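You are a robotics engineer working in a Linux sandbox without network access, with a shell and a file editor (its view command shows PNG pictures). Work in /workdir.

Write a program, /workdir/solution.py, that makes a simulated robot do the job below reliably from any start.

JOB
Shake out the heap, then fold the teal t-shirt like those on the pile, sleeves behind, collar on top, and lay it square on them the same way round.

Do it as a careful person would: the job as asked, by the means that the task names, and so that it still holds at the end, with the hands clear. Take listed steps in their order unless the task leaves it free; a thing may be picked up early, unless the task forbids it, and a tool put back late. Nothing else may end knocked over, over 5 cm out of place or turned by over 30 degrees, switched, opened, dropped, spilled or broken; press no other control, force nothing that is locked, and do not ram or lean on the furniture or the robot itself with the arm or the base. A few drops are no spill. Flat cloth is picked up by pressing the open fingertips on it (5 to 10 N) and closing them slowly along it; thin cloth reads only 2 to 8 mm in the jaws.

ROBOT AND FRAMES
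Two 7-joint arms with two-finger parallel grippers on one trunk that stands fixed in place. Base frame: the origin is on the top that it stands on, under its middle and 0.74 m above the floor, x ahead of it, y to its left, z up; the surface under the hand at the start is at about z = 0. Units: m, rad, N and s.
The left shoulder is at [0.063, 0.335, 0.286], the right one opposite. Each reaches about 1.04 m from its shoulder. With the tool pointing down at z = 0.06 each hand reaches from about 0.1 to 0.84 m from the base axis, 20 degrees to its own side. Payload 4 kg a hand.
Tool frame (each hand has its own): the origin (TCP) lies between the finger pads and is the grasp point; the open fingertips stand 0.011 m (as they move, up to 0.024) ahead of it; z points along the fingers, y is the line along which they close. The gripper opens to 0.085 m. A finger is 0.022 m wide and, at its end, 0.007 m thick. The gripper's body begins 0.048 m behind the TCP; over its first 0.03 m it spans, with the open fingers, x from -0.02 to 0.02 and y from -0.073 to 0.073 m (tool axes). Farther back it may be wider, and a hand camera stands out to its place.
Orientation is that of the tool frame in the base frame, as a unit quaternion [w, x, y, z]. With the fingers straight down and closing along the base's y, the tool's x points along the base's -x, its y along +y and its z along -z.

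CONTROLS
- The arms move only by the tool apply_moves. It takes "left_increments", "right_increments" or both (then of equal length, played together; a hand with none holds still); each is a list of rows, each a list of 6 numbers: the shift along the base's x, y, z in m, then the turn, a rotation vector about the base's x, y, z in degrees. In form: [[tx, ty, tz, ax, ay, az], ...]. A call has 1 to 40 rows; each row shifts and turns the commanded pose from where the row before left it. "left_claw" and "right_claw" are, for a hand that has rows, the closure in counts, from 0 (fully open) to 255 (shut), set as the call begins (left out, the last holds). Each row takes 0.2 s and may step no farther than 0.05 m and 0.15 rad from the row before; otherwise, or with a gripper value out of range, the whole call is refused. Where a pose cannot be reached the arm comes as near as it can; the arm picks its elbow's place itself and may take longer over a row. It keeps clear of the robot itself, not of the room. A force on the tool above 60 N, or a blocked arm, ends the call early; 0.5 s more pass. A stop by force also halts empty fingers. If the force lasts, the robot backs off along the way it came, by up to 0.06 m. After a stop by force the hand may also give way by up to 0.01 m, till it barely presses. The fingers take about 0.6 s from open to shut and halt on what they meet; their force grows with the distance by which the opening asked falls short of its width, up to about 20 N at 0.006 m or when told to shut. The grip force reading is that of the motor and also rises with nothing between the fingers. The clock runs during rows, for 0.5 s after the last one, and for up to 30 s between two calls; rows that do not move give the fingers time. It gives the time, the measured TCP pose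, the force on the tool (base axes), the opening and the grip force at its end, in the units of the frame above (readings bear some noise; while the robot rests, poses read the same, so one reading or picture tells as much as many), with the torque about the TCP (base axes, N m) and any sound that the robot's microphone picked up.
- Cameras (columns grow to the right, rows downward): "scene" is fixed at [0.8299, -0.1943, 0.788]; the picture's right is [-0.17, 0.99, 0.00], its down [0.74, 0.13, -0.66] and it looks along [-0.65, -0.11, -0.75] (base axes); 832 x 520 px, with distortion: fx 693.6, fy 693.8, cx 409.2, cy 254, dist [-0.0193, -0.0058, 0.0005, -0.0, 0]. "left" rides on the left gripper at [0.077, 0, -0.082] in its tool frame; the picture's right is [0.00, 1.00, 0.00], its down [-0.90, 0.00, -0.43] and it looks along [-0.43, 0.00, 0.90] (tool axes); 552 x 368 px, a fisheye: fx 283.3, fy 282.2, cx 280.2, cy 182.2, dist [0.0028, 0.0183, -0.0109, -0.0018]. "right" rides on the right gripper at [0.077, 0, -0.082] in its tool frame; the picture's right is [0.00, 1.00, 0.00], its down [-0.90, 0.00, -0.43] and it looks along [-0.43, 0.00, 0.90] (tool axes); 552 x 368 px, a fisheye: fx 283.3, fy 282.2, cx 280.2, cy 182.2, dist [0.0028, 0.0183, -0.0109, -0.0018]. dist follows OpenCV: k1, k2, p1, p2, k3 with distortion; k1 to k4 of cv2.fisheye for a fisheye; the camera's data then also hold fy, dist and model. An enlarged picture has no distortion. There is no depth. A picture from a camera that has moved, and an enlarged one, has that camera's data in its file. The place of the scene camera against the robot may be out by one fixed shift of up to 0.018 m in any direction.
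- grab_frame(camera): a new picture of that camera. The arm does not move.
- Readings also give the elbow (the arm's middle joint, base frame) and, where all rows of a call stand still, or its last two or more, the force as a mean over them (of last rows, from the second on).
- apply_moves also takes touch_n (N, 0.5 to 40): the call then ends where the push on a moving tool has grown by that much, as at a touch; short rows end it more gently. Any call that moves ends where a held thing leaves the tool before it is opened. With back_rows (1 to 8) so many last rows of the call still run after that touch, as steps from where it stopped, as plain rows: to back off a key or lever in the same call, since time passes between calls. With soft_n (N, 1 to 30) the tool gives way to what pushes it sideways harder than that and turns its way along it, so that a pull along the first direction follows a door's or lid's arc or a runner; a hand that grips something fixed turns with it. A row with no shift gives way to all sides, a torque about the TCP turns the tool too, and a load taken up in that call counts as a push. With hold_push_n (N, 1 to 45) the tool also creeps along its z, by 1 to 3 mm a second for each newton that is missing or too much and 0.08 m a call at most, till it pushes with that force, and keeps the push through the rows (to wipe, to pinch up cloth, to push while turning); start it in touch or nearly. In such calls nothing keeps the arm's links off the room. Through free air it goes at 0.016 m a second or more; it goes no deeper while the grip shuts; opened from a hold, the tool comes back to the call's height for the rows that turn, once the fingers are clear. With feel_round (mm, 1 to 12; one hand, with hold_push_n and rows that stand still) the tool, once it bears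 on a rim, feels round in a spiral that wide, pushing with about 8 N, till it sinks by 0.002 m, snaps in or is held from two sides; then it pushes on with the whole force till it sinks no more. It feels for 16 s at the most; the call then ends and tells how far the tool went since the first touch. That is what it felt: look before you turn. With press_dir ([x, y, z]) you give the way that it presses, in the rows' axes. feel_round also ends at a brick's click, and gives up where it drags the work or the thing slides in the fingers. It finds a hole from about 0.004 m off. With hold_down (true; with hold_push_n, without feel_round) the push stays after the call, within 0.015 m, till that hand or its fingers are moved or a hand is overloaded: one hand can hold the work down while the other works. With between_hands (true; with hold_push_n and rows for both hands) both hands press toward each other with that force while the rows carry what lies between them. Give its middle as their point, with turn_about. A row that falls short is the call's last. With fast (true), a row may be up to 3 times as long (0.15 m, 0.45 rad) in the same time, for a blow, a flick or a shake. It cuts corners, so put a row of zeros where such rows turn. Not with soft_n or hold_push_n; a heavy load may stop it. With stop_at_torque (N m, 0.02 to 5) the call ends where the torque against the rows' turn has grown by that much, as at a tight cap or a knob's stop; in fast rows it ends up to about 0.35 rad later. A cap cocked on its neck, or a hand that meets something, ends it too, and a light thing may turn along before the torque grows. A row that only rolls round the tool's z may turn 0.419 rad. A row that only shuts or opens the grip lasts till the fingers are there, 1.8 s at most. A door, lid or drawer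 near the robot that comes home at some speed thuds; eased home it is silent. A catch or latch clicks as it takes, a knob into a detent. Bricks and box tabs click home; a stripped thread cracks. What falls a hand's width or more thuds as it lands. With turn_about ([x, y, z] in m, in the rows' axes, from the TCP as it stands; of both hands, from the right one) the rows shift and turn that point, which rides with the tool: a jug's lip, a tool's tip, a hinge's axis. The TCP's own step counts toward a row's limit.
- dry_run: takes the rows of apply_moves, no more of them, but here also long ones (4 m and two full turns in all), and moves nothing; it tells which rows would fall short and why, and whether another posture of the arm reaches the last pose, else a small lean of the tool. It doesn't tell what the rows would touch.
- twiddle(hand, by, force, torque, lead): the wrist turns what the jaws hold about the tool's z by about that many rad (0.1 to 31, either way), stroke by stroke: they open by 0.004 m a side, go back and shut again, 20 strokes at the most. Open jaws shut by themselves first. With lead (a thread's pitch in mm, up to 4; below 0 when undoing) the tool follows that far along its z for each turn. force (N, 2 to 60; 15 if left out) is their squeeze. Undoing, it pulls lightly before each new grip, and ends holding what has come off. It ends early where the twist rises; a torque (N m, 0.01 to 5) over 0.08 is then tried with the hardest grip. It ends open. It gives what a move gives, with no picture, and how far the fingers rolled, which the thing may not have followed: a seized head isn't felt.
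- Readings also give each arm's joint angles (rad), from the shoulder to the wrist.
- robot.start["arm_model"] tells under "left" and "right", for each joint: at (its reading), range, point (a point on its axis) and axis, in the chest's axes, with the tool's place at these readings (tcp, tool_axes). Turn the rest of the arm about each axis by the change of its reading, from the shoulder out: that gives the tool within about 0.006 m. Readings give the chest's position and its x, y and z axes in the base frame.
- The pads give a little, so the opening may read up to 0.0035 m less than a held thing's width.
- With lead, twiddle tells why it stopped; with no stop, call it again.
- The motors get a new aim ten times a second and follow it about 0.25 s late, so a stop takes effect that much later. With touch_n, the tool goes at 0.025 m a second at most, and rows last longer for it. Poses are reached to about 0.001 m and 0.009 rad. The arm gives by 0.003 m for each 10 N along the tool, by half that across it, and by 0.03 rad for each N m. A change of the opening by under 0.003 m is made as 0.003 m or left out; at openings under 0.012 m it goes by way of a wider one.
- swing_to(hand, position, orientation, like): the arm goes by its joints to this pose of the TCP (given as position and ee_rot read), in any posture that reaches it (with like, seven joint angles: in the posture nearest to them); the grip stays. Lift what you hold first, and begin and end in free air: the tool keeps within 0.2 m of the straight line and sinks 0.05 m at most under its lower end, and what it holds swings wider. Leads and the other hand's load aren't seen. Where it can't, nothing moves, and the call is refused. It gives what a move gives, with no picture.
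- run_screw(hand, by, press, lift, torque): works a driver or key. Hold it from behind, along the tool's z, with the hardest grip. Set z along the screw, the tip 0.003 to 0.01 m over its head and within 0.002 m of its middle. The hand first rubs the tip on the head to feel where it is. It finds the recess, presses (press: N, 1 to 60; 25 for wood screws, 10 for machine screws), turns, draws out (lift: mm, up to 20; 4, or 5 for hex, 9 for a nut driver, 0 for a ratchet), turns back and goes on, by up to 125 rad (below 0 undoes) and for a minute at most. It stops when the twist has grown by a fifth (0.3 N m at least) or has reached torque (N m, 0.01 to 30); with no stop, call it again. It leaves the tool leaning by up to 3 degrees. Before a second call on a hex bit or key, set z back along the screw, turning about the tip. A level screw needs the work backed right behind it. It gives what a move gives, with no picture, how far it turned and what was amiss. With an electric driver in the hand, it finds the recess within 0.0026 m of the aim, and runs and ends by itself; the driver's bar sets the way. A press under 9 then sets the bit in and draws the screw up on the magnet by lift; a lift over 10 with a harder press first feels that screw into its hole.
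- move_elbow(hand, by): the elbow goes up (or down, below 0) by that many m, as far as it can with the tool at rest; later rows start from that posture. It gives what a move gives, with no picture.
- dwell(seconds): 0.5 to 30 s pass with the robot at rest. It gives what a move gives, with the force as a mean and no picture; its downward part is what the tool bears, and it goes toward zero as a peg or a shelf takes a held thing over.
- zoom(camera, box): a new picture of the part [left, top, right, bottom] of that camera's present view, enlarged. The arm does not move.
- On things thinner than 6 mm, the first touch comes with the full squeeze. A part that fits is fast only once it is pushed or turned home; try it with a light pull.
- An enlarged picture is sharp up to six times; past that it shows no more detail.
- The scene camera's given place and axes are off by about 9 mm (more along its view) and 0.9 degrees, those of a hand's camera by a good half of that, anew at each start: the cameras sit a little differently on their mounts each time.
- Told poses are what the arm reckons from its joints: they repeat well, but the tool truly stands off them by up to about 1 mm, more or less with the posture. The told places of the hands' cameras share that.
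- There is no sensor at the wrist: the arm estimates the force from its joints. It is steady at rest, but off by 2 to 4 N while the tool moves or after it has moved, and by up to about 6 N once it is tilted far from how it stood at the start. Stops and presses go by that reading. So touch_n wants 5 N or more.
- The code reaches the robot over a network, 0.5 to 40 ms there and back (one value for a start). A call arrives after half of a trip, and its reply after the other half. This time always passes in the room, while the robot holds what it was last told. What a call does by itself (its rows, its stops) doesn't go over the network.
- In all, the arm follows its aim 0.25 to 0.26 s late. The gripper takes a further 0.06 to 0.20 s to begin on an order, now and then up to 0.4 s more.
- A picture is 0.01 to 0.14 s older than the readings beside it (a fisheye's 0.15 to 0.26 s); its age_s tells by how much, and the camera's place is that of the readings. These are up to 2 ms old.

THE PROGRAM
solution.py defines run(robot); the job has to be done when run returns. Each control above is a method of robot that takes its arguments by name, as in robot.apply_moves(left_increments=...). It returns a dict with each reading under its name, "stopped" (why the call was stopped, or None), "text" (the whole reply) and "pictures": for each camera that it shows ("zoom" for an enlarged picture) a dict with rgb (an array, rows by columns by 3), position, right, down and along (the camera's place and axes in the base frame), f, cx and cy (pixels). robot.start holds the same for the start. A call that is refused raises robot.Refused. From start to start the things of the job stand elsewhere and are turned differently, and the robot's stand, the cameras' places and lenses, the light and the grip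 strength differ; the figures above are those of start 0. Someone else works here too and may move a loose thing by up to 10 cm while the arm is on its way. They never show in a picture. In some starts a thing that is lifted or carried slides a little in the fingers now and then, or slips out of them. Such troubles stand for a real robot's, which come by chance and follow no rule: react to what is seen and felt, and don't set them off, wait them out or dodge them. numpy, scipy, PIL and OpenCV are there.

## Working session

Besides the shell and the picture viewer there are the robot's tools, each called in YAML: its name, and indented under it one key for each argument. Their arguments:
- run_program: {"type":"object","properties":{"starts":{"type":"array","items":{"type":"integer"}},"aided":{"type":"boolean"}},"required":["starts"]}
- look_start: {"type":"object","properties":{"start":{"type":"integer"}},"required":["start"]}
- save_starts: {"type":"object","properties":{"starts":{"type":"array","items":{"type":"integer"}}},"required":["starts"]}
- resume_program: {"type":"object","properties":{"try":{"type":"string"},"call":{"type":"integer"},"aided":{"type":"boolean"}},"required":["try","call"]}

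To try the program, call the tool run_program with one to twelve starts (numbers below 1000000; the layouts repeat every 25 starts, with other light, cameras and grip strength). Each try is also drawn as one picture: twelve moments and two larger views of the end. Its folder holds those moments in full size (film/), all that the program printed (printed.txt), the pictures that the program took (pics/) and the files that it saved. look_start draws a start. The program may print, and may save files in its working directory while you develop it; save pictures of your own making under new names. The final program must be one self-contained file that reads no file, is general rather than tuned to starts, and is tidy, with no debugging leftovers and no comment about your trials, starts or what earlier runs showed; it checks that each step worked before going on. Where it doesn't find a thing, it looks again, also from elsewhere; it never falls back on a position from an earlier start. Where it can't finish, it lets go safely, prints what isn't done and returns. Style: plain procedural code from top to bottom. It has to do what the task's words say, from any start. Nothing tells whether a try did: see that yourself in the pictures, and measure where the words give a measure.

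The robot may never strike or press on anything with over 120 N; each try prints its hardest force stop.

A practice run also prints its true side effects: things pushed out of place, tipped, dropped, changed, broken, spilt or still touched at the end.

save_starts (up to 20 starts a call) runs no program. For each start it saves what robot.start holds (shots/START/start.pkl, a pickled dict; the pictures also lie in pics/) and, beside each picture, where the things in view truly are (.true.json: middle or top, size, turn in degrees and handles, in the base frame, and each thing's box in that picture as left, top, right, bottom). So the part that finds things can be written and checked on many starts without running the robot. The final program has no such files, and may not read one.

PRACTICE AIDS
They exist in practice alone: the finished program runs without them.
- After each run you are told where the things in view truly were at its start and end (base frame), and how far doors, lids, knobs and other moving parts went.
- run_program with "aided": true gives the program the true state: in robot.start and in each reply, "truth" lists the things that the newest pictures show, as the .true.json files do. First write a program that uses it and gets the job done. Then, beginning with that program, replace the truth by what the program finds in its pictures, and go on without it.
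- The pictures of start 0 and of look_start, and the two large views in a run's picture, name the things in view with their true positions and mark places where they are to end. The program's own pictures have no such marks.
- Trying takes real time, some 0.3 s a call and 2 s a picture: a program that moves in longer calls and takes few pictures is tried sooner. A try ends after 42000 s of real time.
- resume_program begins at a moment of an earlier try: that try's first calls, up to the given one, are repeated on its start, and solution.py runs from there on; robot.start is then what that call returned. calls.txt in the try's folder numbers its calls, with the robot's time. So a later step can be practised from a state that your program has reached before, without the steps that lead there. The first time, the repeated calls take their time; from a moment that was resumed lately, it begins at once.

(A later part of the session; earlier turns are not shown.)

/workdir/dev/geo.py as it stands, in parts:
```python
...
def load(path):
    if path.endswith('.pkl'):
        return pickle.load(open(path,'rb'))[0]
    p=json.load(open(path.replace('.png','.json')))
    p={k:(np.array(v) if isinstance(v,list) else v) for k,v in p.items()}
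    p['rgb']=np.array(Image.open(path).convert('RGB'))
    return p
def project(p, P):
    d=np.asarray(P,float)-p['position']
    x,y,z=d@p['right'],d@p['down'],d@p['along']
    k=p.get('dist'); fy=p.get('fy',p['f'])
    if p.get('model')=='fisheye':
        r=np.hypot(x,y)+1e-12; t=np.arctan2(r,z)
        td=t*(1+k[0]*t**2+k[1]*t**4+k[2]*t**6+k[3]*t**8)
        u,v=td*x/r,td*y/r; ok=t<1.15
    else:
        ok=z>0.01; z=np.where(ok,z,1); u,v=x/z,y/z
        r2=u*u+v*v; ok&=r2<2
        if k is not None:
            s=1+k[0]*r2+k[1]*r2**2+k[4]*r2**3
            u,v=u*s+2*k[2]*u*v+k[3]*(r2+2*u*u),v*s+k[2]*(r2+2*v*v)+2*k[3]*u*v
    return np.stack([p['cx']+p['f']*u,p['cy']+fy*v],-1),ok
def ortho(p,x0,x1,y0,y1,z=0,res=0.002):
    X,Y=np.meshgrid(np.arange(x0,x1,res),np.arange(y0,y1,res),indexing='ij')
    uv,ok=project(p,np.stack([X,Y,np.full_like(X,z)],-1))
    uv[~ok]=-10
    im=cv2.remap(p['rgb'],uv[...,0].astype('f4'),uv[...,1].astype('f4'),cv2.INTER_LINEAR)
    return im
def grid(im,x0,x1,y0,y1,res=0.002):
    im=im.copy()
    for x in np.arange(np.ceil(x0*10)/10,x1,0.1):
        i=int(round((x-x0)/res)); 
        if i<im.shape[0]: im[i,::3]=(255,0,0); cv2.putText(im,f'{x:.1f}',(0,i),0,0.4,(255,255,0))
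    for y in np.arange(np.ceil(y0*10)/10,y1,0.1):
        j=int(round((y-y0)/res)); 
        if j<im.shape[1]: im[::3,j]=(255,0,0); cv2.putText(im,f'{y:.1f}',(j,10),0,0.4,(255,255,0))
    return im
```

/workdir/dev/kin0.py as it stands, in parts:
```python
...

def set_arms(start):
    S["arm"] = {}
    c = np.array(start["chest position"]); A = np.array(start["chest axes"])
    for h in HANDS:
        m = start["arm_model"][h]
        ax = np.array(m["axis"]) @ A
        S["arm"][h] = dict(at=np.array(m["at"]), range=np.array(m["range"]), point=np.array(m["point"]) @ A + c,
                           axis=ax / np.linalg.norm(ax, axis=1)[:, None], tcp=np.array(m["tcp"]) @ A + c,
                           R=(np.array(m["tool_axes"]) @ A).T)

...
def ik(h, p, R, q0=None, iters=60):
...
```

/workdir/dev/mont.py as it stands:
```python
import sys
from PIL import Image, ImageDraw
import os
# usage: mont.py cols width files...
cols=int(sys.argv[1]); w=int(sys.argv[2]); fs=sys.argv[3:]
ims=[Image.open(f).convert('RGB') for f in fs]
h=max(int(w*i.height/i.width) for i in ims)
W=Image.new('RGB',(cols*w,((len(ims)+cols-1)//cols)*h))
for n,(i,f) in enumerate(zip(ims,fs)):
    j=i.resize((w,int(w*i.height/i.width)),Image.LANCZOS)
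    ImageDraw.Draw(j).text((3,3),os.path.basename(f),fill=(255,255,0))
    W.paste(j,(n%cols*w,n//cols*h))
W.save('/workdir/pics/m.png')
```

View /workdir/pics/m.png

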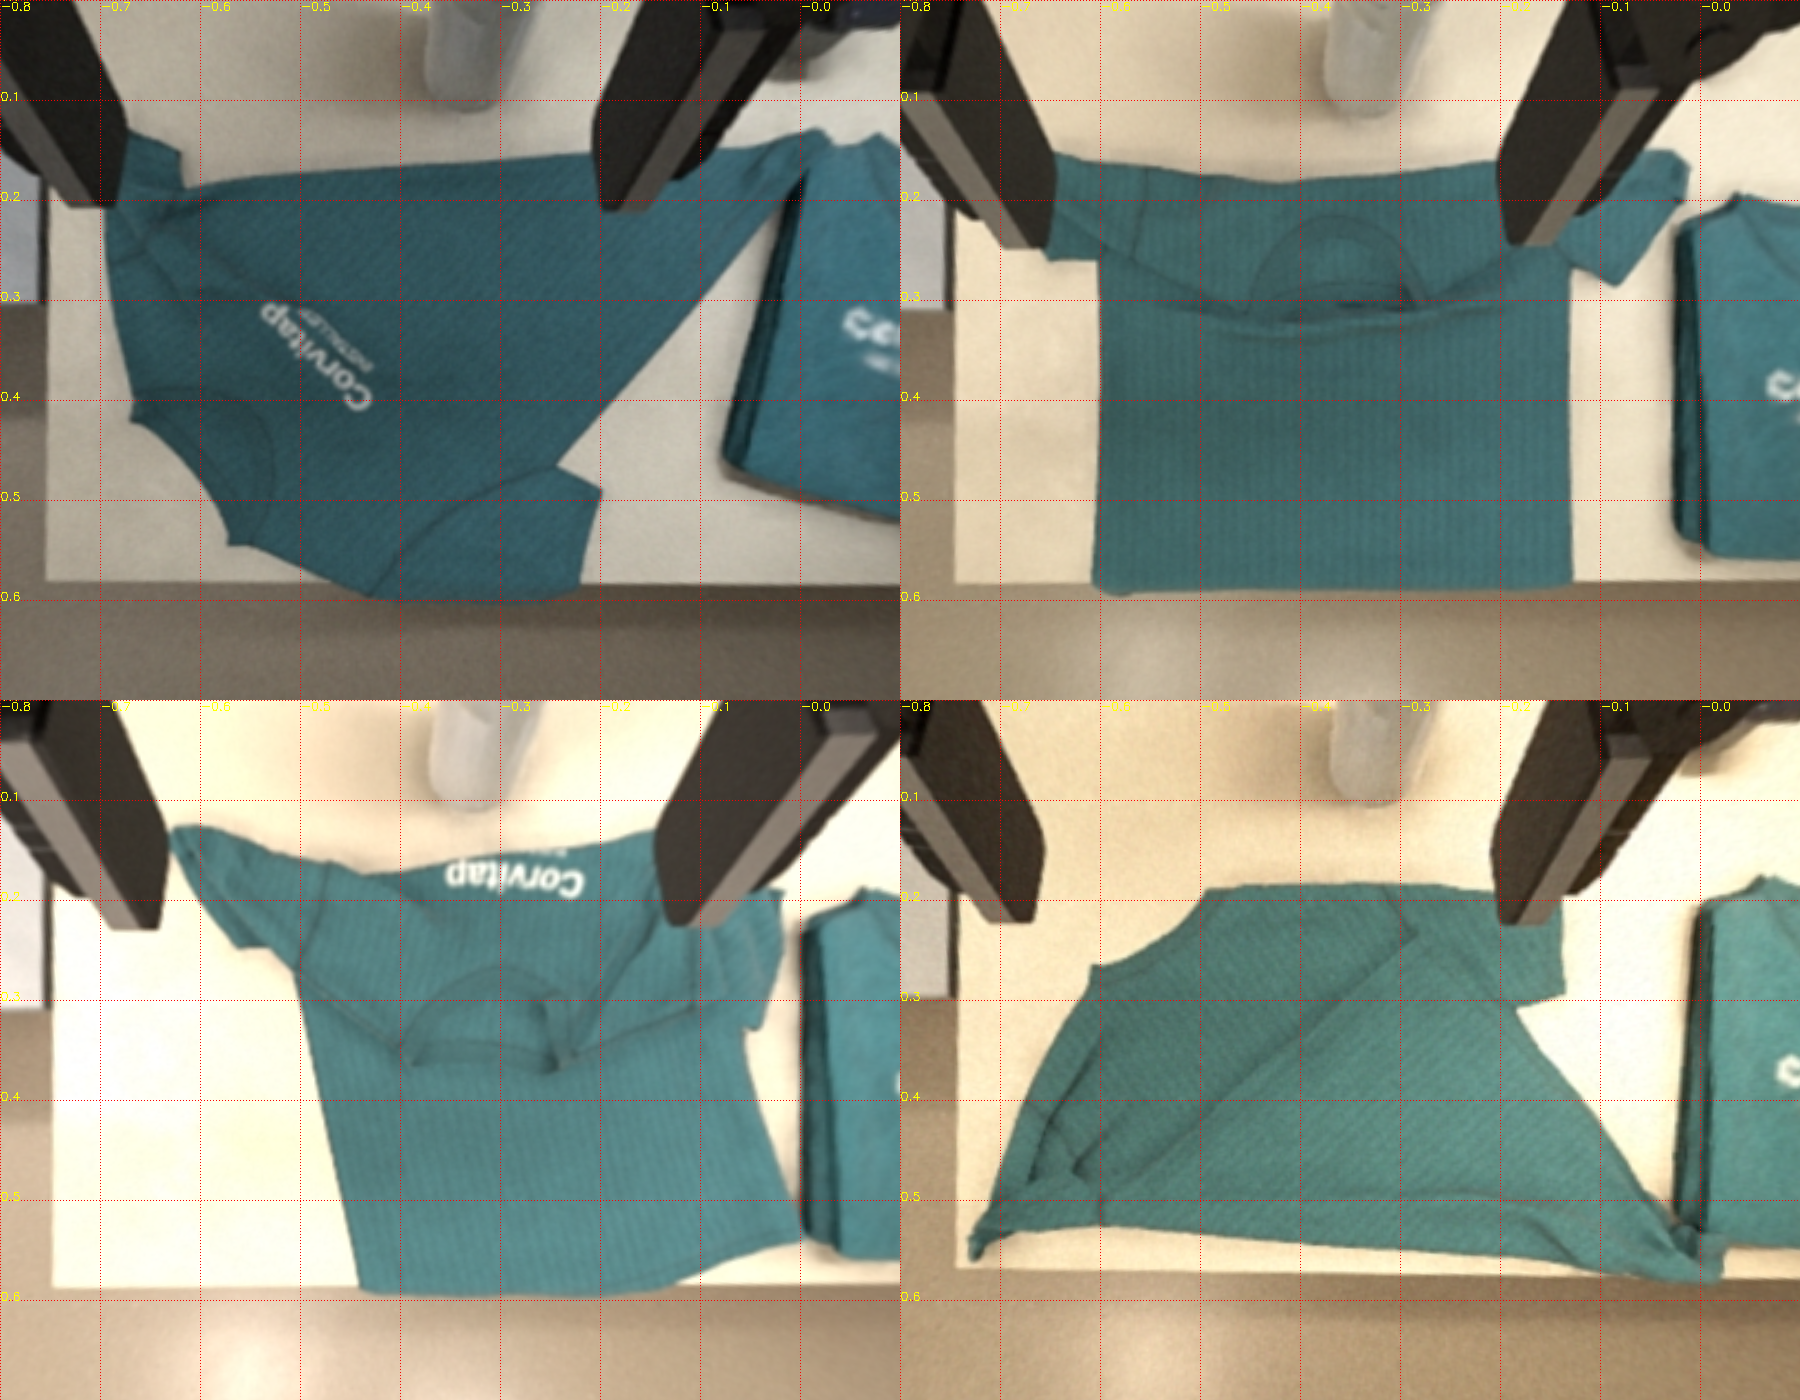

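```bash
cd /workdir && cat > dev/l1.py <<'E'
import time, pickle, os
import numpy as np
import cv2
from scipy.spatial.transform import Rotation as Rot

HANDS = ("left", "right")
S = {}
np.set_printoptions(precision=3, suppress=True, linewidth=200)

def log(*a):
    with open("log.txt", "a") as f: print(*a, file=f)
def V(*a): return np.array(a, float)
def unit(v): return np.asarray(v, float) / (np.linalg.norm(v) + 1e-12)
def rot(axis, deg): return cv2.Rodrigues(np.radians(deg) * unit(axis))[0]
def RZ(d): return rot([0,0,1], d)
def RY(d): return rot([0,1,0], d)
def RX(d): return rot([1,0,0], d)
def rotvec(R): return Rot.from_matrix(R).as_rotvec()
def bearing(v): return np.degrees(np.arctan2(v[1], v[0]))
def tool(yaw, tilt=0, toward=None):
    """camera side toward the bearing yaw; fingers lean by tilt from straight down toward the bearing toward"""
    toward = yaw if toward is None else toward
    return RZ(toward) @ RY(-tilt) @ RZ(yaw - toward) @ np.diag([1.0, -1, -1])
def measured(h):
    r = S["last"]; q = r[h + "_ee_rot"]
    return np.array(r[h + "_position"]), Rot.from_quat([q[1], q[2], q[3], q[0]]).as_matrix()
def begin(robot):
    S.update(robot=robot, last=robot.start, n=0, t0=time.time(), calls=0)
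    S["cmd"] = {h: measured(h) for h in HANDS}
    set_arms(robot.start if "arm_model" in robot.start else pickle.load(open("/workdir/shots/0/start.pkl", "rb")))
def show(tag=""):
    r = S["last"]
    log(f"[{time.time()-S['t0']:.0f}s t={r['t']:.1f} call {S['calls']}] {tag} stop={r['stopped']}")
    for h in HANDS:
        log("   ", h[0], V(*r[h+"_position"]), "F", r[h+"_ft_force"], "gap", r[h+"_finger_gap"], r[h+"_gripper_force"], "q", np.round(r[h+"_joint angles"], 2))
    for k in r:
        if "reach" in k or "short" in k: log("    !!", k, r[k])
def rows_for(ways, speed, turn, ease=True):
    n = max(len(w) for w in ways.values())
    pts = {}
    for h, w in ways.items():
        pts[h] = [S["cmd"][h]]
        for p, R in list(w) + [(None, None)] * (n - len(w)):
            pts[h].append((pts[h][-1][0] if p is None else np.array(p, float), pts[h][-1][1] if R is None else R))
    cost = [max(max(np.linalg.norm(w[i+1][0] - w[i][0]) / (0.2 * speed), np.linalg.norm(rotvec(w[i+1][1] @ w[i][1].T)) / (0.2 * turn)) for w in pts.values()) + 1e-6 for i in range(n)]
    at = np.r_[0, np.cumsum(cost)]
    k = max(1, int(np.ceil(at[-1] + (1 if ease and at[-1] > 3 else 0) - 1e-3)))
    wgt = np.ones(k)
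    if ease and at[-1] > 3: wgt[0] = wgt[-1] = 0.5
    s = np.interp(np.cumsum(wgt) / wgt.sum() * at[-1], at, np.arange(n + 1))
    rows = {}
    for h, w in pts.items():
        rows[h] = []; p0, R0 = w[0]
        for x in s:
            i = min(int(x), n - 1); f = x - i
            p = w[i][0] + f * (w[i+1][0] - w[i][0]); R = cv2.Rodrigues(f * rotvec(w[i+1][1] @ w[i][1].T))[0] @ w[i][1]
            rows[h].append([float(v) for v in np.r_[p - p0, np.degrees(rotvec(R @ R0.T))]]); p0, R0 = p, R
    return rows, {h: w[-1] for h, w in pts.items()}
def go(left=None, right=None, speed=0.245, turn=0.72, ease=True, **kw):
    ways = {h: ([g] if isinstance(g, tuple) else g) for h, g in (("left", left), ("right", right)) if g is not None}
    rows, ends = rows_for(ways, speed, turn, ease)
    if speed > 0.25 or turn > 0.75: kw["fast"] = True
    n = len(next(iter(rows.values())))
    for i in range(0, n, 40):
        r = S["last"] = S["robot"].apply_moves(**{h + "_increments": x[i:i+40] for h, x in rows.items()}, **kw); S["calls"] += 1
        if r["stopped"] or any("reach" in k for k in r):
            S["cmd"].update({h: measured(h) for h in HANDS}); show("SHORT"); return False
    S["cmd"].update({h: measured(h) for h in ends} if "hold_push_n" in kw else ends)
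    return True
def counts(gap): return int(np.clip(round(255 * (1 - gap / 0.085)), 0, 255))
def claws(left=None, right=None, rows=1, **kw):
    a = {}
    for h, g in (("left", left), ("right", right)):
        if g is not None: a[h + "_increments"] = [[0] * 6] * rows; a[h + "_claw"] = counts(g)
    S["last"] = S["robot"].apply_moves(**a, **kw); S["calls"] += 1
def swing(h, p, R, like=None):
    if like is None:
        like, e = ik(h, np.array(p, float), R)
        if e > 0.003: log("ik err", h, p, e, like)
    q = Rot.from_matrix(R).as_quat()
    S["last"] = S["robot"].swing_to(hand=h, position=list(map(float, p)), orientation=[float(q[3]), *map(float, q[:3])], like=list(map(float, like))); S["calls"] += 1
    S["cmd"][h] = (np.array(p, float), R) if not S["last"]["stopped"] else measured(h)
def grab(cam, tag=""):
    r = S["robot"].grab_frame(camera=cam); S["calls"] += 1
    p = r["pictures"][cam]
    S["n"] += 1
    pickle.dump((p, r.get("truth")), open(f"p{S['n']:03d}_{cam}_{tag}.pkl", "wb"))
    cv2.imwrite(f"p{S['n']:03d}_{cam}_{tag}.png", p["rgb"][..., ::-1])
    for t in r.get("truth") or []:
        if t["name"] == "teal t-shirt":
            S["T"] = t; log("    T", tag, t["own_corners"], t["neck"], t["lies_open"], t["top_z"])
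        elif "folded" in t["name"] and t["centre"][2] > 0.02: S["TP"] = t
    return p
def teal(rgb):
    c = cv2.GaussianBlur(rgb.astype(np.float32), (0, 0), 0.7)
    return (np.minimum(c[..., 1], c[..., 2]) - c[..., 0]) / (c.sum(-1) + 30)
def tip_ahead(gap): return 0.024 - 0.013 * (max(gap - 0.008, 0) / 0.077) ** 2
E
python3 - <<'E'
import re
k=open('/workdir/dev/kin0.py').read()
k=k[k.index('def set_arms'):k.index('def aim')]
g=open('/workdir/dev/geo.py').read()
g=g[g.index('def project'):g.index('def grid')]
open('/workdir/dev/l1.py','a').write(k+g)
E
cat >> dev/l1.py <<'E'
def outline(p, box, z=0.003, res=0.002):
    im = ortho(p, *box, z=z, res=res)
    m = cv2.morphologyEx((teal(im) > 0.05).astype(np.uint8), cv2.MORPH_OPEN, np.ones((3, 3)))
    c = max(cv2.findContours(m, cv2.RETR_EXTERNAL, cv2.CHAIN_APPROX_NONE)[0], key=cv2.contourArea)[:, 0, ::-1] * res + [box[0], box[2]]
    if np.sum(c[:, 0] * np.roll(c[:, 1], -1) - c[:, 1] * np.roll(c[:, 0], -1)) < 0: c = c[::-1]
    from scipy.ndimage import gaussian_filter1d
    c = gaussian_filter1d(c, 1.5, axis=0, mode="wrap")
    s = np.r_[0, np.cumsum(np.linalg.norm(np.diff(c, axis=0), axis=1))]
    t = np.arange(0, s[-1], 0.002)
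    return np.stack([np.interp(t, s, c[:, 0]), np.interp(t, s, c[:, 1])], 1)
def pinch(spots, gap=0.04, z0=0.0, press=0.001, steps=1):
    """spots: hand -> (xy of the fingertips' middle, R)"""
    def at(xy, R, up, g): return V(xy[0], xy[1], z0 + up + 0.011 * abs(R[2, 0])) - tip_ahead(g) * R[:, 2]
    go(**{h: [(at(xy, R, 0.05, gap), R), (at(xy, R, 0.012, gap), R)] for h, (xy, R) in spots.items()}, **{h + "_claw": counts(gap) for h in spots})
    go(**{h: (at(xy, R, -press, gap), R) for h, (xy, R) in spots.items()}, speed=0.04); show("pressed")
    for g in np.linspace(gap, 0, steps + 1)[1:]:
        go(**{h: (at(xy, R, -press, g), R) for h, (xy, R) in spots.items()}, **{h + "_claw": counts(g) for h in spots}); show("closing")
E
cat > dev/e4.py <<'E'
def run(robot):
    begin(robot)
    st = int(os.getcwd().split("start")[-1])
    arc = {0: 0.21, 1: 0.17, 4: 0.21, 5: 0.24}[st]
    swing("right", [0.38, -0.55, 0.3], tool(-90, 20, 90)); show("swing r")
    swing("left", [0.27, -0.2, 0.2], tool(-90)); show("swing l")
    go(left=([0.255, -0.222, 0.028], None), speed=0.2); claws(left=0); show("shut")
    go(left=[([0.36, -0.25, 0.45], tool(-65, 35)), ([0.38, -0.27, 0.9], tool(-62, 92))]); show("lift")
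    go(left=[([0.38, -0.27, 0.82], None), ([0.38, 0.02, 0.60], tool(-50, 50))]); show("trail")
    c = outline(grab("right", "tip"), (0.12, 0.6, -0.6, -0.1), z=0.008); grab("scene")
    i = np.argmin(c[:, 1]); near = c[np.linalg.norm(c - c[i], axis=1) < 0.06]
    d = unit(near.mean(0) - c[i]); g = c[i] + 0.022 * d; log("tip", c[i], d)
    pinch({"right": (g, tool(bearing(-d)))}, gap=0.065, press=0.0)
    yl, yr = -0.10, -0.82
    go(left=[([0.45, -0.05, 0.58], tool(-60, 55)), ([0.5, yl, 0.56], tool(-70, 60, -45)), ([0.66, yl, 0.52], tool(-70, 60, -40))],
       right=[([0.42, -0.5, 0.3], tool(-90, 10, -30)), ([0.5, yr, 0.56], tool(-90, 60, -40)), ([0.66, yr, 0.52], tool(-90, 60, -35))]); show("stretch")
    grab("scene"); grab("left")
    go(left=[([0.66, yl, 0.25], tool(-80, 35, -35)), ([0.5, yl, 0.1], tool(-90, 10, -40)), ([0.25, yl, 0.1], tool(-90)), ([0.135, yl, 0.2], None), ([0.15, yl, 0.04], None)],
       right=[([0.66, yr, 0.25], tool(-90, 35, -35)), ([0.5, yr, 0.1], tool(-90, 10, -40)), ([0.25, yr, 0.1], tool(-90)), ([0.135, yr, 0.2], None), ([0.15, yr + 0.1, 0.05], None)]); show("laid")
    claws(0.05, 0.05)
    go(left=[([0.17, yl, 0.15], None), ([0.35, 0.12, 0.3], None)], right=[([0.15, yr + 0.1, 0.15], None), ([0.37, -0.38, 0.5], tool(0, 4))], right_claw=0, speed=0.5, turn=1.4); show("look")
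    c = outline(grab("right", "diag"), (0.05, 0.65, -0.8, -0.035))
    i = np.argmin(np.linalg.norm(c - S["T"]["neck"][:2], axis=1)); n = len(c); spots = {}
    for h, sg in (("left", 1), ("right", -1)):
        j = i + sg * int(arc / 0.002); t = unit(c[(j + 12) % n] - c[(j - 12) % n]); inw = V(-t[1], t[0])
        spots[h] = (c[j % n] + 0.012 * inw, tool(bearing(t * sg))); log(h, spots[h][0], bearing(t * sg))
    go(**{h: (V(*xy, 0.12), R) for h, (xy, R) in spots.items()}, speed=0.5, turn=1.4); grab("left"); grab("right")
    pinch(spots, gap=0.045)
    w = np.linalg.norm(spots["left"][0] - spots["right"][0]); log("w", w)
    yc = -0.34
    def both(x, z, tilt):
        return ([x, yc + w / 2, z], tool(90, tilt, -30)), ([x, yc - w / 2, z], tool(-90, tilt, -10))
    def way(*pts, **kw):
        b = [both(*p) for p in pts]
        return go(left=[x[0] for x in b], right=[x[1] for x in b], **kw)
    go(**{h: (V(*xy, 0.2), R) for h, (xy, R) in spots.items()}); show("up")
    way((0.42, 0.66, 60)); show("hang"); grab("scene", "hang"); grab("left"); grab("right")
    way((0.22, 0.65, 55)); show("back"); grab("scene", "hang")
    zt = 0.36
    way((0.56, zt, 25), speed=0.2); show("turn"); grab("scene", "turn")
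    way((0.52, zt - 0.01, 25), (0.22, 0.035, 0), speed=0.2); show("laid"); grab("scene", "laid")
    claws(0.04, 0.04)
    go(left=[(S["cmd"]["left"][0] + [0, 0, 0.1], None), ([0.35, 0.12, 0.3], None)], right=[(S["cmd"]["right"][0] + [0, 0, 0.1], None), ([0.37, -0.38, 0.5], tool(0, 4))], speed=0.5, turn=1.4); show("look")
    claws(right=0.085)
    grab("right", "z")
E
cat dev/l1.py dev/e4.py > solution.py
```

```text
(no output)
```

run_program:
  starts: [0,1,4,5]
  aided: true

```text
start 0: the program ran to its end; ended at 65 s after 39 calls; force stops 0; side effects: none; picture: runs/007_start0/film.png
truly, at the start (base frame, m): teal t-shirt middle [0.36, -0.294, 0.041], its own corners (two of the hem, then the upper outer ends) [[0.347, -0.199, 0.009], [0.382, -0.302, 0.001], [0.253, -0.208, 0.008], [0.424, -0.218, 0.001]], the middle of its top edge [0.325, -0.4, 0.004], 12% lying open; folded teal t-shirt middle [0.367, 0.128, 0.029], turned 93.0 degrees; folded teal t-shirt middle [0.352, 0.12, 0.009], turned 90.0 degrees
truly, at the end (base frame, m): teal t-shirt middle [0.409, -0.323, 0.022], its own corners (two of the hem, then the upper outer ends) [[0.304, -0.597, 0.004], [0.26, -0.164, 0.002], [0.489, -0.135, 0.007], [0.415, -0.592, 0.01]], the middle of its top edge [0.343, -0.334, 0.006], 32% lying open

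start 1: the program ran to its end; ended at 77 s after 39 calls; force stops 0; side effects: staff tee is still touched; picture: runs/007_start1/film.png
truly, at the start (base frame, m): teal t-shirt middle [0.36, -0.294, 0.041], its own corners (two of the hem, then the upper outer ends) [[0.347, -0.199, 0.009], [0.382, -0.302, 0.001], [0.253, -0.208, 0.008], [0.424, -0.218, 0.001]], the middle of its top edge [0.325, -0.4, 0.004], 12% lying open; folded teal t-shirt middle [0.361, 0.111, 0.029], turned 91.0 degrees; folded teal t-shirt middle [0.344, 0.106, 0.009], turned 88.0 degrees
truly, at the end (base frame, m): teal t-shirt middle [0.258, -0.451, 0.01], its own corners (two of the hem, then the upper outer ends) [[0.562, -0.705, 0.013], [0.583, -0.252, 0.005], [0.138, -0.099, 0.022], [0.14, -0.731, 0.011]], the middle of its top edge [0.113, -0.434, 0.003], 71% lying open; folded teal t-shirt middle [0.361, 0.111, 0.029], turned 91.0 degrees; folded teal t-shirt middle [0.344, 0.106, 0.009], turned 88.0 degrees

start 4: the program ran to its end; ended at 69 s after 39 calls; force stops 0; side effects: none; picture: runs/007_start4/film.png
truly, at the start (base frame, m): teal t-shirt middle [0.36, -0.294, 0.041], its own corners (two of the hem, then the upper outer ends) [[0.347, -0.199, 0.009], [0.382, -0.302, 0.001], [0.253, -0.208, 0.008], [0.424, -0.218, 0.001]], the middle of its top edge [0.325, -0.4, 0.004], 12% lying open; folded teal t-shirt middle [0.366, 0.117, 0.029], turned 91.0 degrees; folded teal t-shirt middle [0.349, 0.112, 0.009], turned 89.0 degrees
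truly, at the end (base frame, m): teal t-shirt middle [0.42, -0.364, 0.024], its own corners (two of the hem, then the upper outer ends) [[0.285, -0.593, 0.004], [0.26, -0.171, 0.002], [0.476, -0.104, 0.006], [0.403, -0.592, 0.016]], the middle of its top edge [0.45, -0.375, 0.05], 31% lying open

start 5: the program ran to its end; ended at 70 s after 39 calls; force stops 0; side effects: none; picture: runs/007_start5/film.png
truly, at the start (base frame, m): teal t-shirt middle [0.36, -0.294, 0.041], its own corners (two of the hem, then the upper outer ends) [[0.347, -0.199, 0.009], [0.382, -0.302, 0.001], [0.253, -0.208, 0.008], [0.424, -0.218, 0.001]], the middle of its top edge [0.325, -0.4, 0.004], 12% lying open; folded teal t-shirt middle [0.37, 0.116, 0.029], turned 91.0 degrees; folded teal t-shirt middle [0.353, 0.112, 0.009], turned 88.0 degrees
truly, at the end (base frame, m): teal t-shirt middle [0.458, -0.453, 0.02], its own corners (two of the hem, then the upper outer ends) [[0.218, -0.576, 0.002], [0.4, -0.158, 0.002], [0.528, -0.235, 0.002], [0.515, -0.613, 0.001]], the middle of its top edge [0.541, -0.516, 0.004], 37% lying open
```

```bash
cd /workdir; cut -c1-150 runs/007_start0/log.txt; grep -h -A3 SHORT runs/007_start[145]/log.txt | grep -E "SHORT|!!" | cut -c1-220; python3 dev/mont.py 5 384 runs/007_start0/p0*.png runs/007_start[145]/p0*_{diag,z}.png
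```

```text
[4s t=5.7 call 1] swing r stop=None
    l [ 0.543 -0.02   0.295] F [0.1, 0.1, 0.1] gap 0.0851 0.1 q [ 0.57  0.74 -0.15  0.81  0.1   1.6   2.46]
    r [ 0.38 -0.55  0.3 ] F [-3.7, -0.8, 0.7] gap 0.0851 0.1 q [-0.78  0.37  0.02  1.48 -0.25  1.55 -0.73]
[8s t=12.4 call 2] swing l stop=None
    l [ 0.27 -0.2   0.2 ] F [-0.3, 0.6, 0.5] gap 0.0851 0.1 q [ 1.18  0.7  -0.01  1.18  0.01  1.25  0.38]
    r [ 0.38 -0.55  0.3 ] F [-3.7, -0.8, 0.7] gap 0.0851 0.0 q [-0.78  0.37  0.02  1.48 -0.25  1.55 -0.73]
[68s t=16.4 call 4] shut stop=None
    l [ 0.255 -0.222  0.028] F [-0.3, -3.8, 0.4] gap 0.004 19.9 q [ 1.22  0.94 -0.02  1.3   0.03  0.9   0.33]
    r [ 0.38 -0.55  0.3 ] F [-3.7, -0.8, 0.7] gap 0.0851 0.1 q [-0.78  0.37  0.02  1.48 -0.25  1.55 -0.73]
[169s t=21.0 call 5] lift stop=None
    l [ 0.38 -0.27  0.9 ] F [0.4, -1.9, -2.3] gap 0.004 20.5 q [ 1.09  0.32  0.03  0.54 -0.03  0.68  0.02]
    r [ 0.38 -0.55  0.3 ] F [-3.7, -0.8, 0.8] gap 0.0851 0.0 q [-0.78  0.37  0.02  1.48 -0.25  1.55 -0.73]
[245s t=23.9 call 6] trail stop=None
    l [0.38  0.021 0.6  ] F [-0.8, -3.1, -0.9] gap 0.0035 19.6 q [ 1.   -0.22  0.23  1.46 -0.06  1.03  0.14]
    r [ 0.38 -0.55  0.3 ] F [-3.7, -0.8, 0.7] gap 0.0851 0.0 q [-0.78  0.37  0.02  1.48 -0.25  1.55 -0.73]
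    T tip [[0.47, -0.209, 0.012], [0.37, -0.048, 0.08], [0.382, 0.016, 0.592], [0.407, -0.16, 0.001]] [0.376, 0.052, 0.254] 0.11 0.612
    T  [[0.47, -0.209, 0.012], [0.369, -0.048, 0.08], [0.382, 0.016, 0.592], [0.407, -0.16, 0.001]] [0.376, 0.051, 0.254] 0.11 0.612
tip [ 0.463 -0.208] [-0.245  0.969]
[318s t=27.5 call 10] pressed stop=None
    l [0.38  0.02  0.601] F [-0.3, -3.4, -1.1] gap 0.0035 19.8 q [ 1.   -0.22  0.23  1.46 -0.06  1.03  0.14]
    r [ 0.457 -0.186  0.018] F [-0.4, 0.1, 3.4] gap 0.0653 0.0 q [ 0.3   0.71 -0.06  1.94  0.09  0.49 -1.75]
[343s t=28.7 call 11] closing stop=None
    l [0.38  0.02  0.601] F [-0.4, -3.3, -1.1] gap 0.0035 19.6 q [ 1.   -0.22  0.23  1.46 -0.06  1.03  0.14]
    r [ 0.457 -0.187  0.024] F [-1.0, 0.2, 2.4] gap 0.0056 4.5 q [ 0.3   0.7  -0.07  1.93  0.09  0.51 -1.75]
[497s t=34.4 call 12] stretch stop=None
    l [ 0.66 -0.1   0.52] F [-3.6, -2.1, 0.0] gap 0.0035 20.1 q [ 0.8   0.39  0.36  1.2  -0.52  0.58  0.98]
    r [ 0.659 -0.82   0.521] F [-1.4, 0.5, -0.7] gap 0.0048 19.6 q [-0.58  0.48  0.26  1.05 -0.42  0.61 -0.6 ]
    T  [[0.657, -0.837, 0.528], [0.694, -0.537, 0.196], [0.666, -0.103, 0.513], [0.625, -0.592, 0.047]] [0.657, -0.249, 0.19] 0.16 0.534
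    T  [[0.657, -0.837, 0.528], [0.697, -0.537, 0.197], [0.666, -0.103, 0.513], [0.629, -0.592, 0.046]] [0.658, -0.25, 0.19] 0.16 0.534
[673s t=40.3 call 15] laid stop=None
    l [ 0.15 -0.1   0.04] F [1.3, 0.6, -0.5] gap 0.0035 19.4 q [ 1.57  0.7   0.31  1.88 -0.35  0.62  0.53]
    r [ 0.15 -0.72  0.05] F [-2.0, 0.0, 0.8] gap 0.0048 19.8 q [-1.16  0.62  0.27  2.   -0.3   0.56  0.07]
[753s t=44.3 call 17] look stop=None
    l [0.349 0.119 0.301] F [-0.2, -2.7, -0.4] gap 0.0496 0.0 q [ 1.11  0.14  0.57  1.74 -0.08  1.28  1.04]
    r [ 0.369 -0.381  0.5  ] F [-1.1, -0.9, 0.6] gap 0.0851 0.2 q [-0.38 -0.01 -0.2   1.25 -0.01  1.83  0.18]
    T diag [[0.169, -0.746, 0.027], [0.352, -0.538, 0.015], [0.147, -0.09, 0.025], [0.497, -0.609, 0.012]] [0.379, -0.255, 0.002] 0.55 0.065
left [ 0.213 -0.152] 152.44527176790533
right [ 0.46  -0.431] -75.36956226764661
    T  [[0.169, -0.746, 0.027], [0.352, -0.538, 0.015], [0.147, -0.09, 0.025], [0.497, -0.609, 0.012]] [0.379, -0.255, 0.002] 0.55 0.065
    T  [[0.169, -0.746, 0.027], [0.352, -0.538, 0.015], [0.147, -0.09, 0.025], [0.497, -0.609, 0.012]] [0.379, -0.255, 0.002] 0.55 0.065
[894s t=49.5 call 23] pressed stop=None
    l [ 0.214 -0.153  0.023] F [0.4, -0.8, 7.5] gap 0.0461 0.6 q [ 1.27  0.81  0.03  1.64 -0.04  0.69  2.4 ]
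    r [ 0.46  -0.432  0.024] F [-1.9, 0.0, 10.6] gap 0.0461 1.5 q [-0.28  0.69 -0.05  1.97  0.08  0.49 -1.14]
[931s t=50.8 call 24] closing stop=None
    l [ 0.214 -0.154  0.026] F [1.1, -3.1, 3.3] gap 0.0045 3.9 q [ 1.28  0.81  0.03  1.64 -0.04  0.69  2.4 ]
    r [ 0.46  -0.432  0.026] F [-1.4, 0.5, 8.5] gap 0.0035 20.0 q [-0.3   0.68 -0.06  1.97  0.07  0.5  -1.13]
w 0.37299621052573667
[979s t=52.4 call 25] up stop=None
    l [ 0.213 -0.152  0.201] F [1.2, -1.1, -2.1] gap 0.0045 3.8 q [ 1.28  0.55  0.03  1.46 -0.02  1.13  2.38]
    r [ 0.46  -0.431  0.201] F [-3.0, -0.2, 0.9] gap 0.0035 20.0 q [-0.31  0.36 -0.07  1.78  0.02  1.   -1.09]
[1078s t=56.8 call 26] SHORT stop=None
    l [ 0.4   -0.154  0.615] F [-0.1, -2.4, 0.8] gap 0.0045 3.6 q [ 0.56  0.52 -1.51  1.01  1.49  1.64  3.05]
    r [ 0.421 -0.523  0.64 ] F [0.0, 1.2, -0.7] gap 0.0032 19.4 q [-0.56 -0.28  0.24  1.46 -0.52  1.14 -0.73]
    !! left hand out of reach, approached as far as the arm can row 11 (row 11: joint 7 at its end (1 is at the shoulder); short by 0.027 m and 0.087 
[1078s t=56.8 call 26] hang stop=None
    l [ 0.4   -0.154  0.615] F [-0.1, -2.4, 0.8] gap 0.0045 3.6 q [ 0.56  0.52 -1.51  1.01  1.49  1.64  3.05]
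    r [ 0.421 -0.523  0.64 ] F [0.0, 1.2, -0.7] gap 0.0032 19.4 q [-0.56 -0.28  0.24  1.46 -0.52  1.14 -0.73]
    !! left hand out of reach, approached as far as the arm can row 11 (row 11: joint 7 at its end (1 is at the shoulder); short by 0.027 m and 0.087 
    T hang [[0.417, -0.625, 0.03], [0.409, -0.199, 0.002], [0.488, -0.129, 0.457], [0.494, -0.575, 0.503]] [0.477, -0.338, 0.616] 0.11 0.641
    T  [[0.416, -0.623, 0.03], [0.41, -0.199, 0.002], [0.488, -0.129, 0.457], [0.495, -0.575, 0.503]] [0.476, -0.338, 0.614] 0.11 0.641
    T  [[0.415, -0.622, 0.029], [0.41, -0.199, 0.002], [0.488, -0.129, 0.457], [0.495, -0.575, 0.503]] [0.476, -0.338, 0.614] 0.11 0.641
[1116s t=58.6 call 30] back stop=None
    l [ 0.219 -0.153  0.651] F [0.1, -3.4, -1.3] gap 0.0045 3.6 q [ 1.02  0.39 -1.34  0.94  1.46  1.87  3.02]
    r [ 0.219 -0.526  0.65 ] F [-0.4, 0.1, 0.3] gap 0.0032 19.6 q [-0.53 -0.52  0.6   1.41 -0.47  1.54 -0.56]
    T hang [[0.158, -0.597, 0.041], [0.168, -0.156, 0.04], [0.291, -0.142, 0.486], [0.254, -0.588, 0.498]] [0.282, -0.342, 0.644] 0.15 0.668
[1157s t=60.9 call 32] SHORT stop=None
    l [ 0.395 -0.153  0.5  ] F [0.4, -4.9, -1.4] gap 0.0045 3.5 q [ 0.52  0.82 -1.9   1.13  1.66  1.9   3.06]
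    r [ 0.405 -0.525  0.492] F [-1.7, 0.7, -0.1] gap 0.0032 19.9 q [-0.59 -0.22  0.16  1.68 -0.35  1.12 -0.75]
    !! left hand out of reach, approached as far as the arm can row 7 (row 7: joint 7 at its end (1 is at the shoulder); short by 0.011 m and 0.017 ra
[1157s t=60.9 call 32] turn stop=None
    l [ 0.395 -0.153  0.5  ] F [0.4, -4.9, -1.4] gap 0.0045 3.5 q [ 0.52  0.82 -1.9   1.13  1.66  1.9   3.06]
    r [ 0.405 -0.525  0.492] F [-1.7, 0.7, -0.1] gap 0.0032 19.9 q [-0.59 -0.22  0.16  1.68 -0.35  1.12 -0.75]
    !! left hand out of reach, approached as far as the arm can row 7 (row 7: joint 7 at its end (1 is at the shoulder); short by 0.011 m and 0.017 ra
    T turn [[0.28, -0.596, 0.004], [0.26, -0.164, 0.002], [0.473, -0.134, 0.337], [0.386, -0.585, 0.328]] [0.46, -0.341, 0.485] 0.28 0.51
[1172s t=62.0 call 34] SHORT stop=None
    l [ 0.408 -0.152  0.483] F [-0.4, -3.3, -1.2] gap 0.0045 3.9 q [ 0.49  0.85 -1.9   1.15  1.65  1.88  3.05]
    r [ 0.439 -0.525  0.449] F [-1.3, 0.6, -0.2] gap 0.0032 19.3 q [-0.57 -0.13  0.09  1.7  -0.3   1.03 -0.83]
    !! left hand out of reach, approached as far as the arm can row 2 (row 2: joint 7 at its end (1 is at the shoulder); short by 0.038 m and 0.052 ra
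[1172s t=62.0 call 34] laid stop=None
    l [ 0.408 -0.152  0.483] F [-0.4, -3.3, -1.2] gap 0.0045 3.9 q [ 0.49  0.85 -1.9   1.15  1.65  1.88  3.05]
    r [ 0.439 -0.525  0.449] F [-1.3, 0.6, -0.2] gap 0.0032 19.3 q [-0.57 -0.13  0.09  1.7  -0.3   1.03 -0.83]
    !! left hand out of reach, approached as far as the arm can row 2 (row 2: joint 7 at its end (1 is at the shoulder); short by 0.038 m and 0.052 ra
    T laid [[0.297, -0.597, 0.004], [0.26, -0.164, 0.002], [0.489, -0.137, 0.322], [0.414, -0.589, 0.287]] [0.48, -0.339, 0.464] 0.3 0.493
[1192s t=63.8 call 37] SHORT stop=None
    l [ 0.408 -0.152  0.484] F [-0.2, -2.1, 0.0] gap 0.0403 0.0 q [ 0.49  0.85 -1.9   1.15  1.65  1.88  3.06]
    r [ 0.438 -0.526  0.498] F [-2.7, 0.3, -0.6] gap 0.0403 0.0 q [-0.57 -0.12  0.09  1.53 -0.27  1.19 -0.88]
    !! left hand out of reach, approached as far as the arm can row 1 (row 1: joint 7 at its end (1 is at the shoulder); short by 0.048 m and 0.0 rad)
[1192s t=63.8 call 37] look stop=None
    l [ 0.408 -0.152  0.484] F [-0.2, -2.1, 0.0] gap 0.0403 0.0 q [ 0.49  0.85 -1.9   1.15  1.65  1.88  3.06]
    r [ 0.438 -0.526  0.498] F [-2.7, 0.3, -0.6] gap 0.0403 0.0 q [-0.57 -0.12  0.09  1.53 -0.27  1.19 -0.88]
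    !! left hand out of reach, approached as far as the arm can row 1 (row 1: joint 7 at its end (1 is at the shoulder); short by 0.048 m and 0.0 rad)
    T z [[0.304, -0.597, 0.004], [0.26, -0.164, 0.002], [0.489, -0.135, 0.007], [0.415, -0.592, 0.01]] [0.343, -0.334, 0.006] 0.32 0.078
[841s t=49.3 call 19] SHORT stop=None
    !! left hand out of reach, approached as far as the arm can row 5 (row 5: the arm would meet the other arm; short by 0.055 m and 0.017 rad)
[859s t=50.1 call 22] SHORT stop=stopped in row 1 (left hand): the arm was blocked (hand on the other arm); the commanded pose is now the measured one
    !! left hand out of reach, approached as far as the arm can row 1 (row 1: the arm would meet the other arm; short by 0.013 m and 0.0 rad)
[903s t=52.2 call 23] SHORT stop=None
    !! right hand out of reach, approached as far as the arm can row 8 (row 8: the arm would meet the other arm; short by 0.006 m and 0.017 rad)
[914s t=52.9 call 24] SHORT stop=stopped in row 1 (left hand): the arm was blocked (hand on the other arm); the commanded pose is now the measured one
    !! left hand out of reach, approached as far as the arm can row 1 (row 1: the arm would meet the other arm; short by 0.014 m and 0.0 rad)
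[937s t=53.8 call 25] SHORT stop=None
    !! left hand out of reach, approached as far as the arm can row 2 (row 2: the arm would meet the other arm; short by 0.02 m and 0.017 rad)
[954s t=54.6 call 26] SHORT stop=None
    !! left hand out of reach, approached as far as the arm can row 1 (row 1: the arm would meet the other arm; short by 0.013 m and 0.07 rad)
[1118s t=58.7 call 26] SHORT stop=None
    !! left hand out of reach, approached as far as the arm can row 11 (row 11: joint 7 at its end (1 is at the shoulder); short by 0.023 m and 0.07 rad)
[1185s t=63.7 call 32] SHORT stop=None
    !! left hand out of reach, approached as far as the arm can row 8 (row 8: joint 7 at its end (1 is at the shoulder); short by 0.037 m and 0.052 rad)
[1195s t=64.7 call 34] SHORT stop=None
    !! left hand out of reach, approached as far as the arm can row 2 (row 2: joint 7 at its end (1 is at the shoulder); short by 0.039 m and 0.052 rad)
[1220s t=67.3 call 37] SHORT stop=None
    !! left hand out of reach, approached as far as the arm can row 1 (row 1: joint 7 at its end (1 is at the shoulder); short by 0.047 m and 0.0 rad)
[1171s t=58.6 call 26] SHORT stop=None
    !! left hand out of reach, approached as far as the arm can row 11 (row 11: joint 7 at its end (1 is at the shoulder); short by 0.016 m and 0.052 rad)
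[1226s t=64.0 call 32] SHORT stop=None
    !! left hand out of reach, approached as far as the arm can row 8 (row 8: joint 7 at its end (1 is at the shoulder); short by 0.013 m and 0.017 rad)
[1239s t=65.3 call 34] SHORT stop=None
    !! left hand out of reach, approached as far as the arm can row 2 (row 2: joint 7 at its end (1 is at the shoulder); short by 0.03 m and 0.052 rad)
[1264s t=67.7 call 37] SHORT stop=None
    !! left hand out of reach, approached as far as the arm can row 1 (row 1: joint 7 at its end (1 is at the shoulder); short by 0.046 m and 0.0 rad)
```

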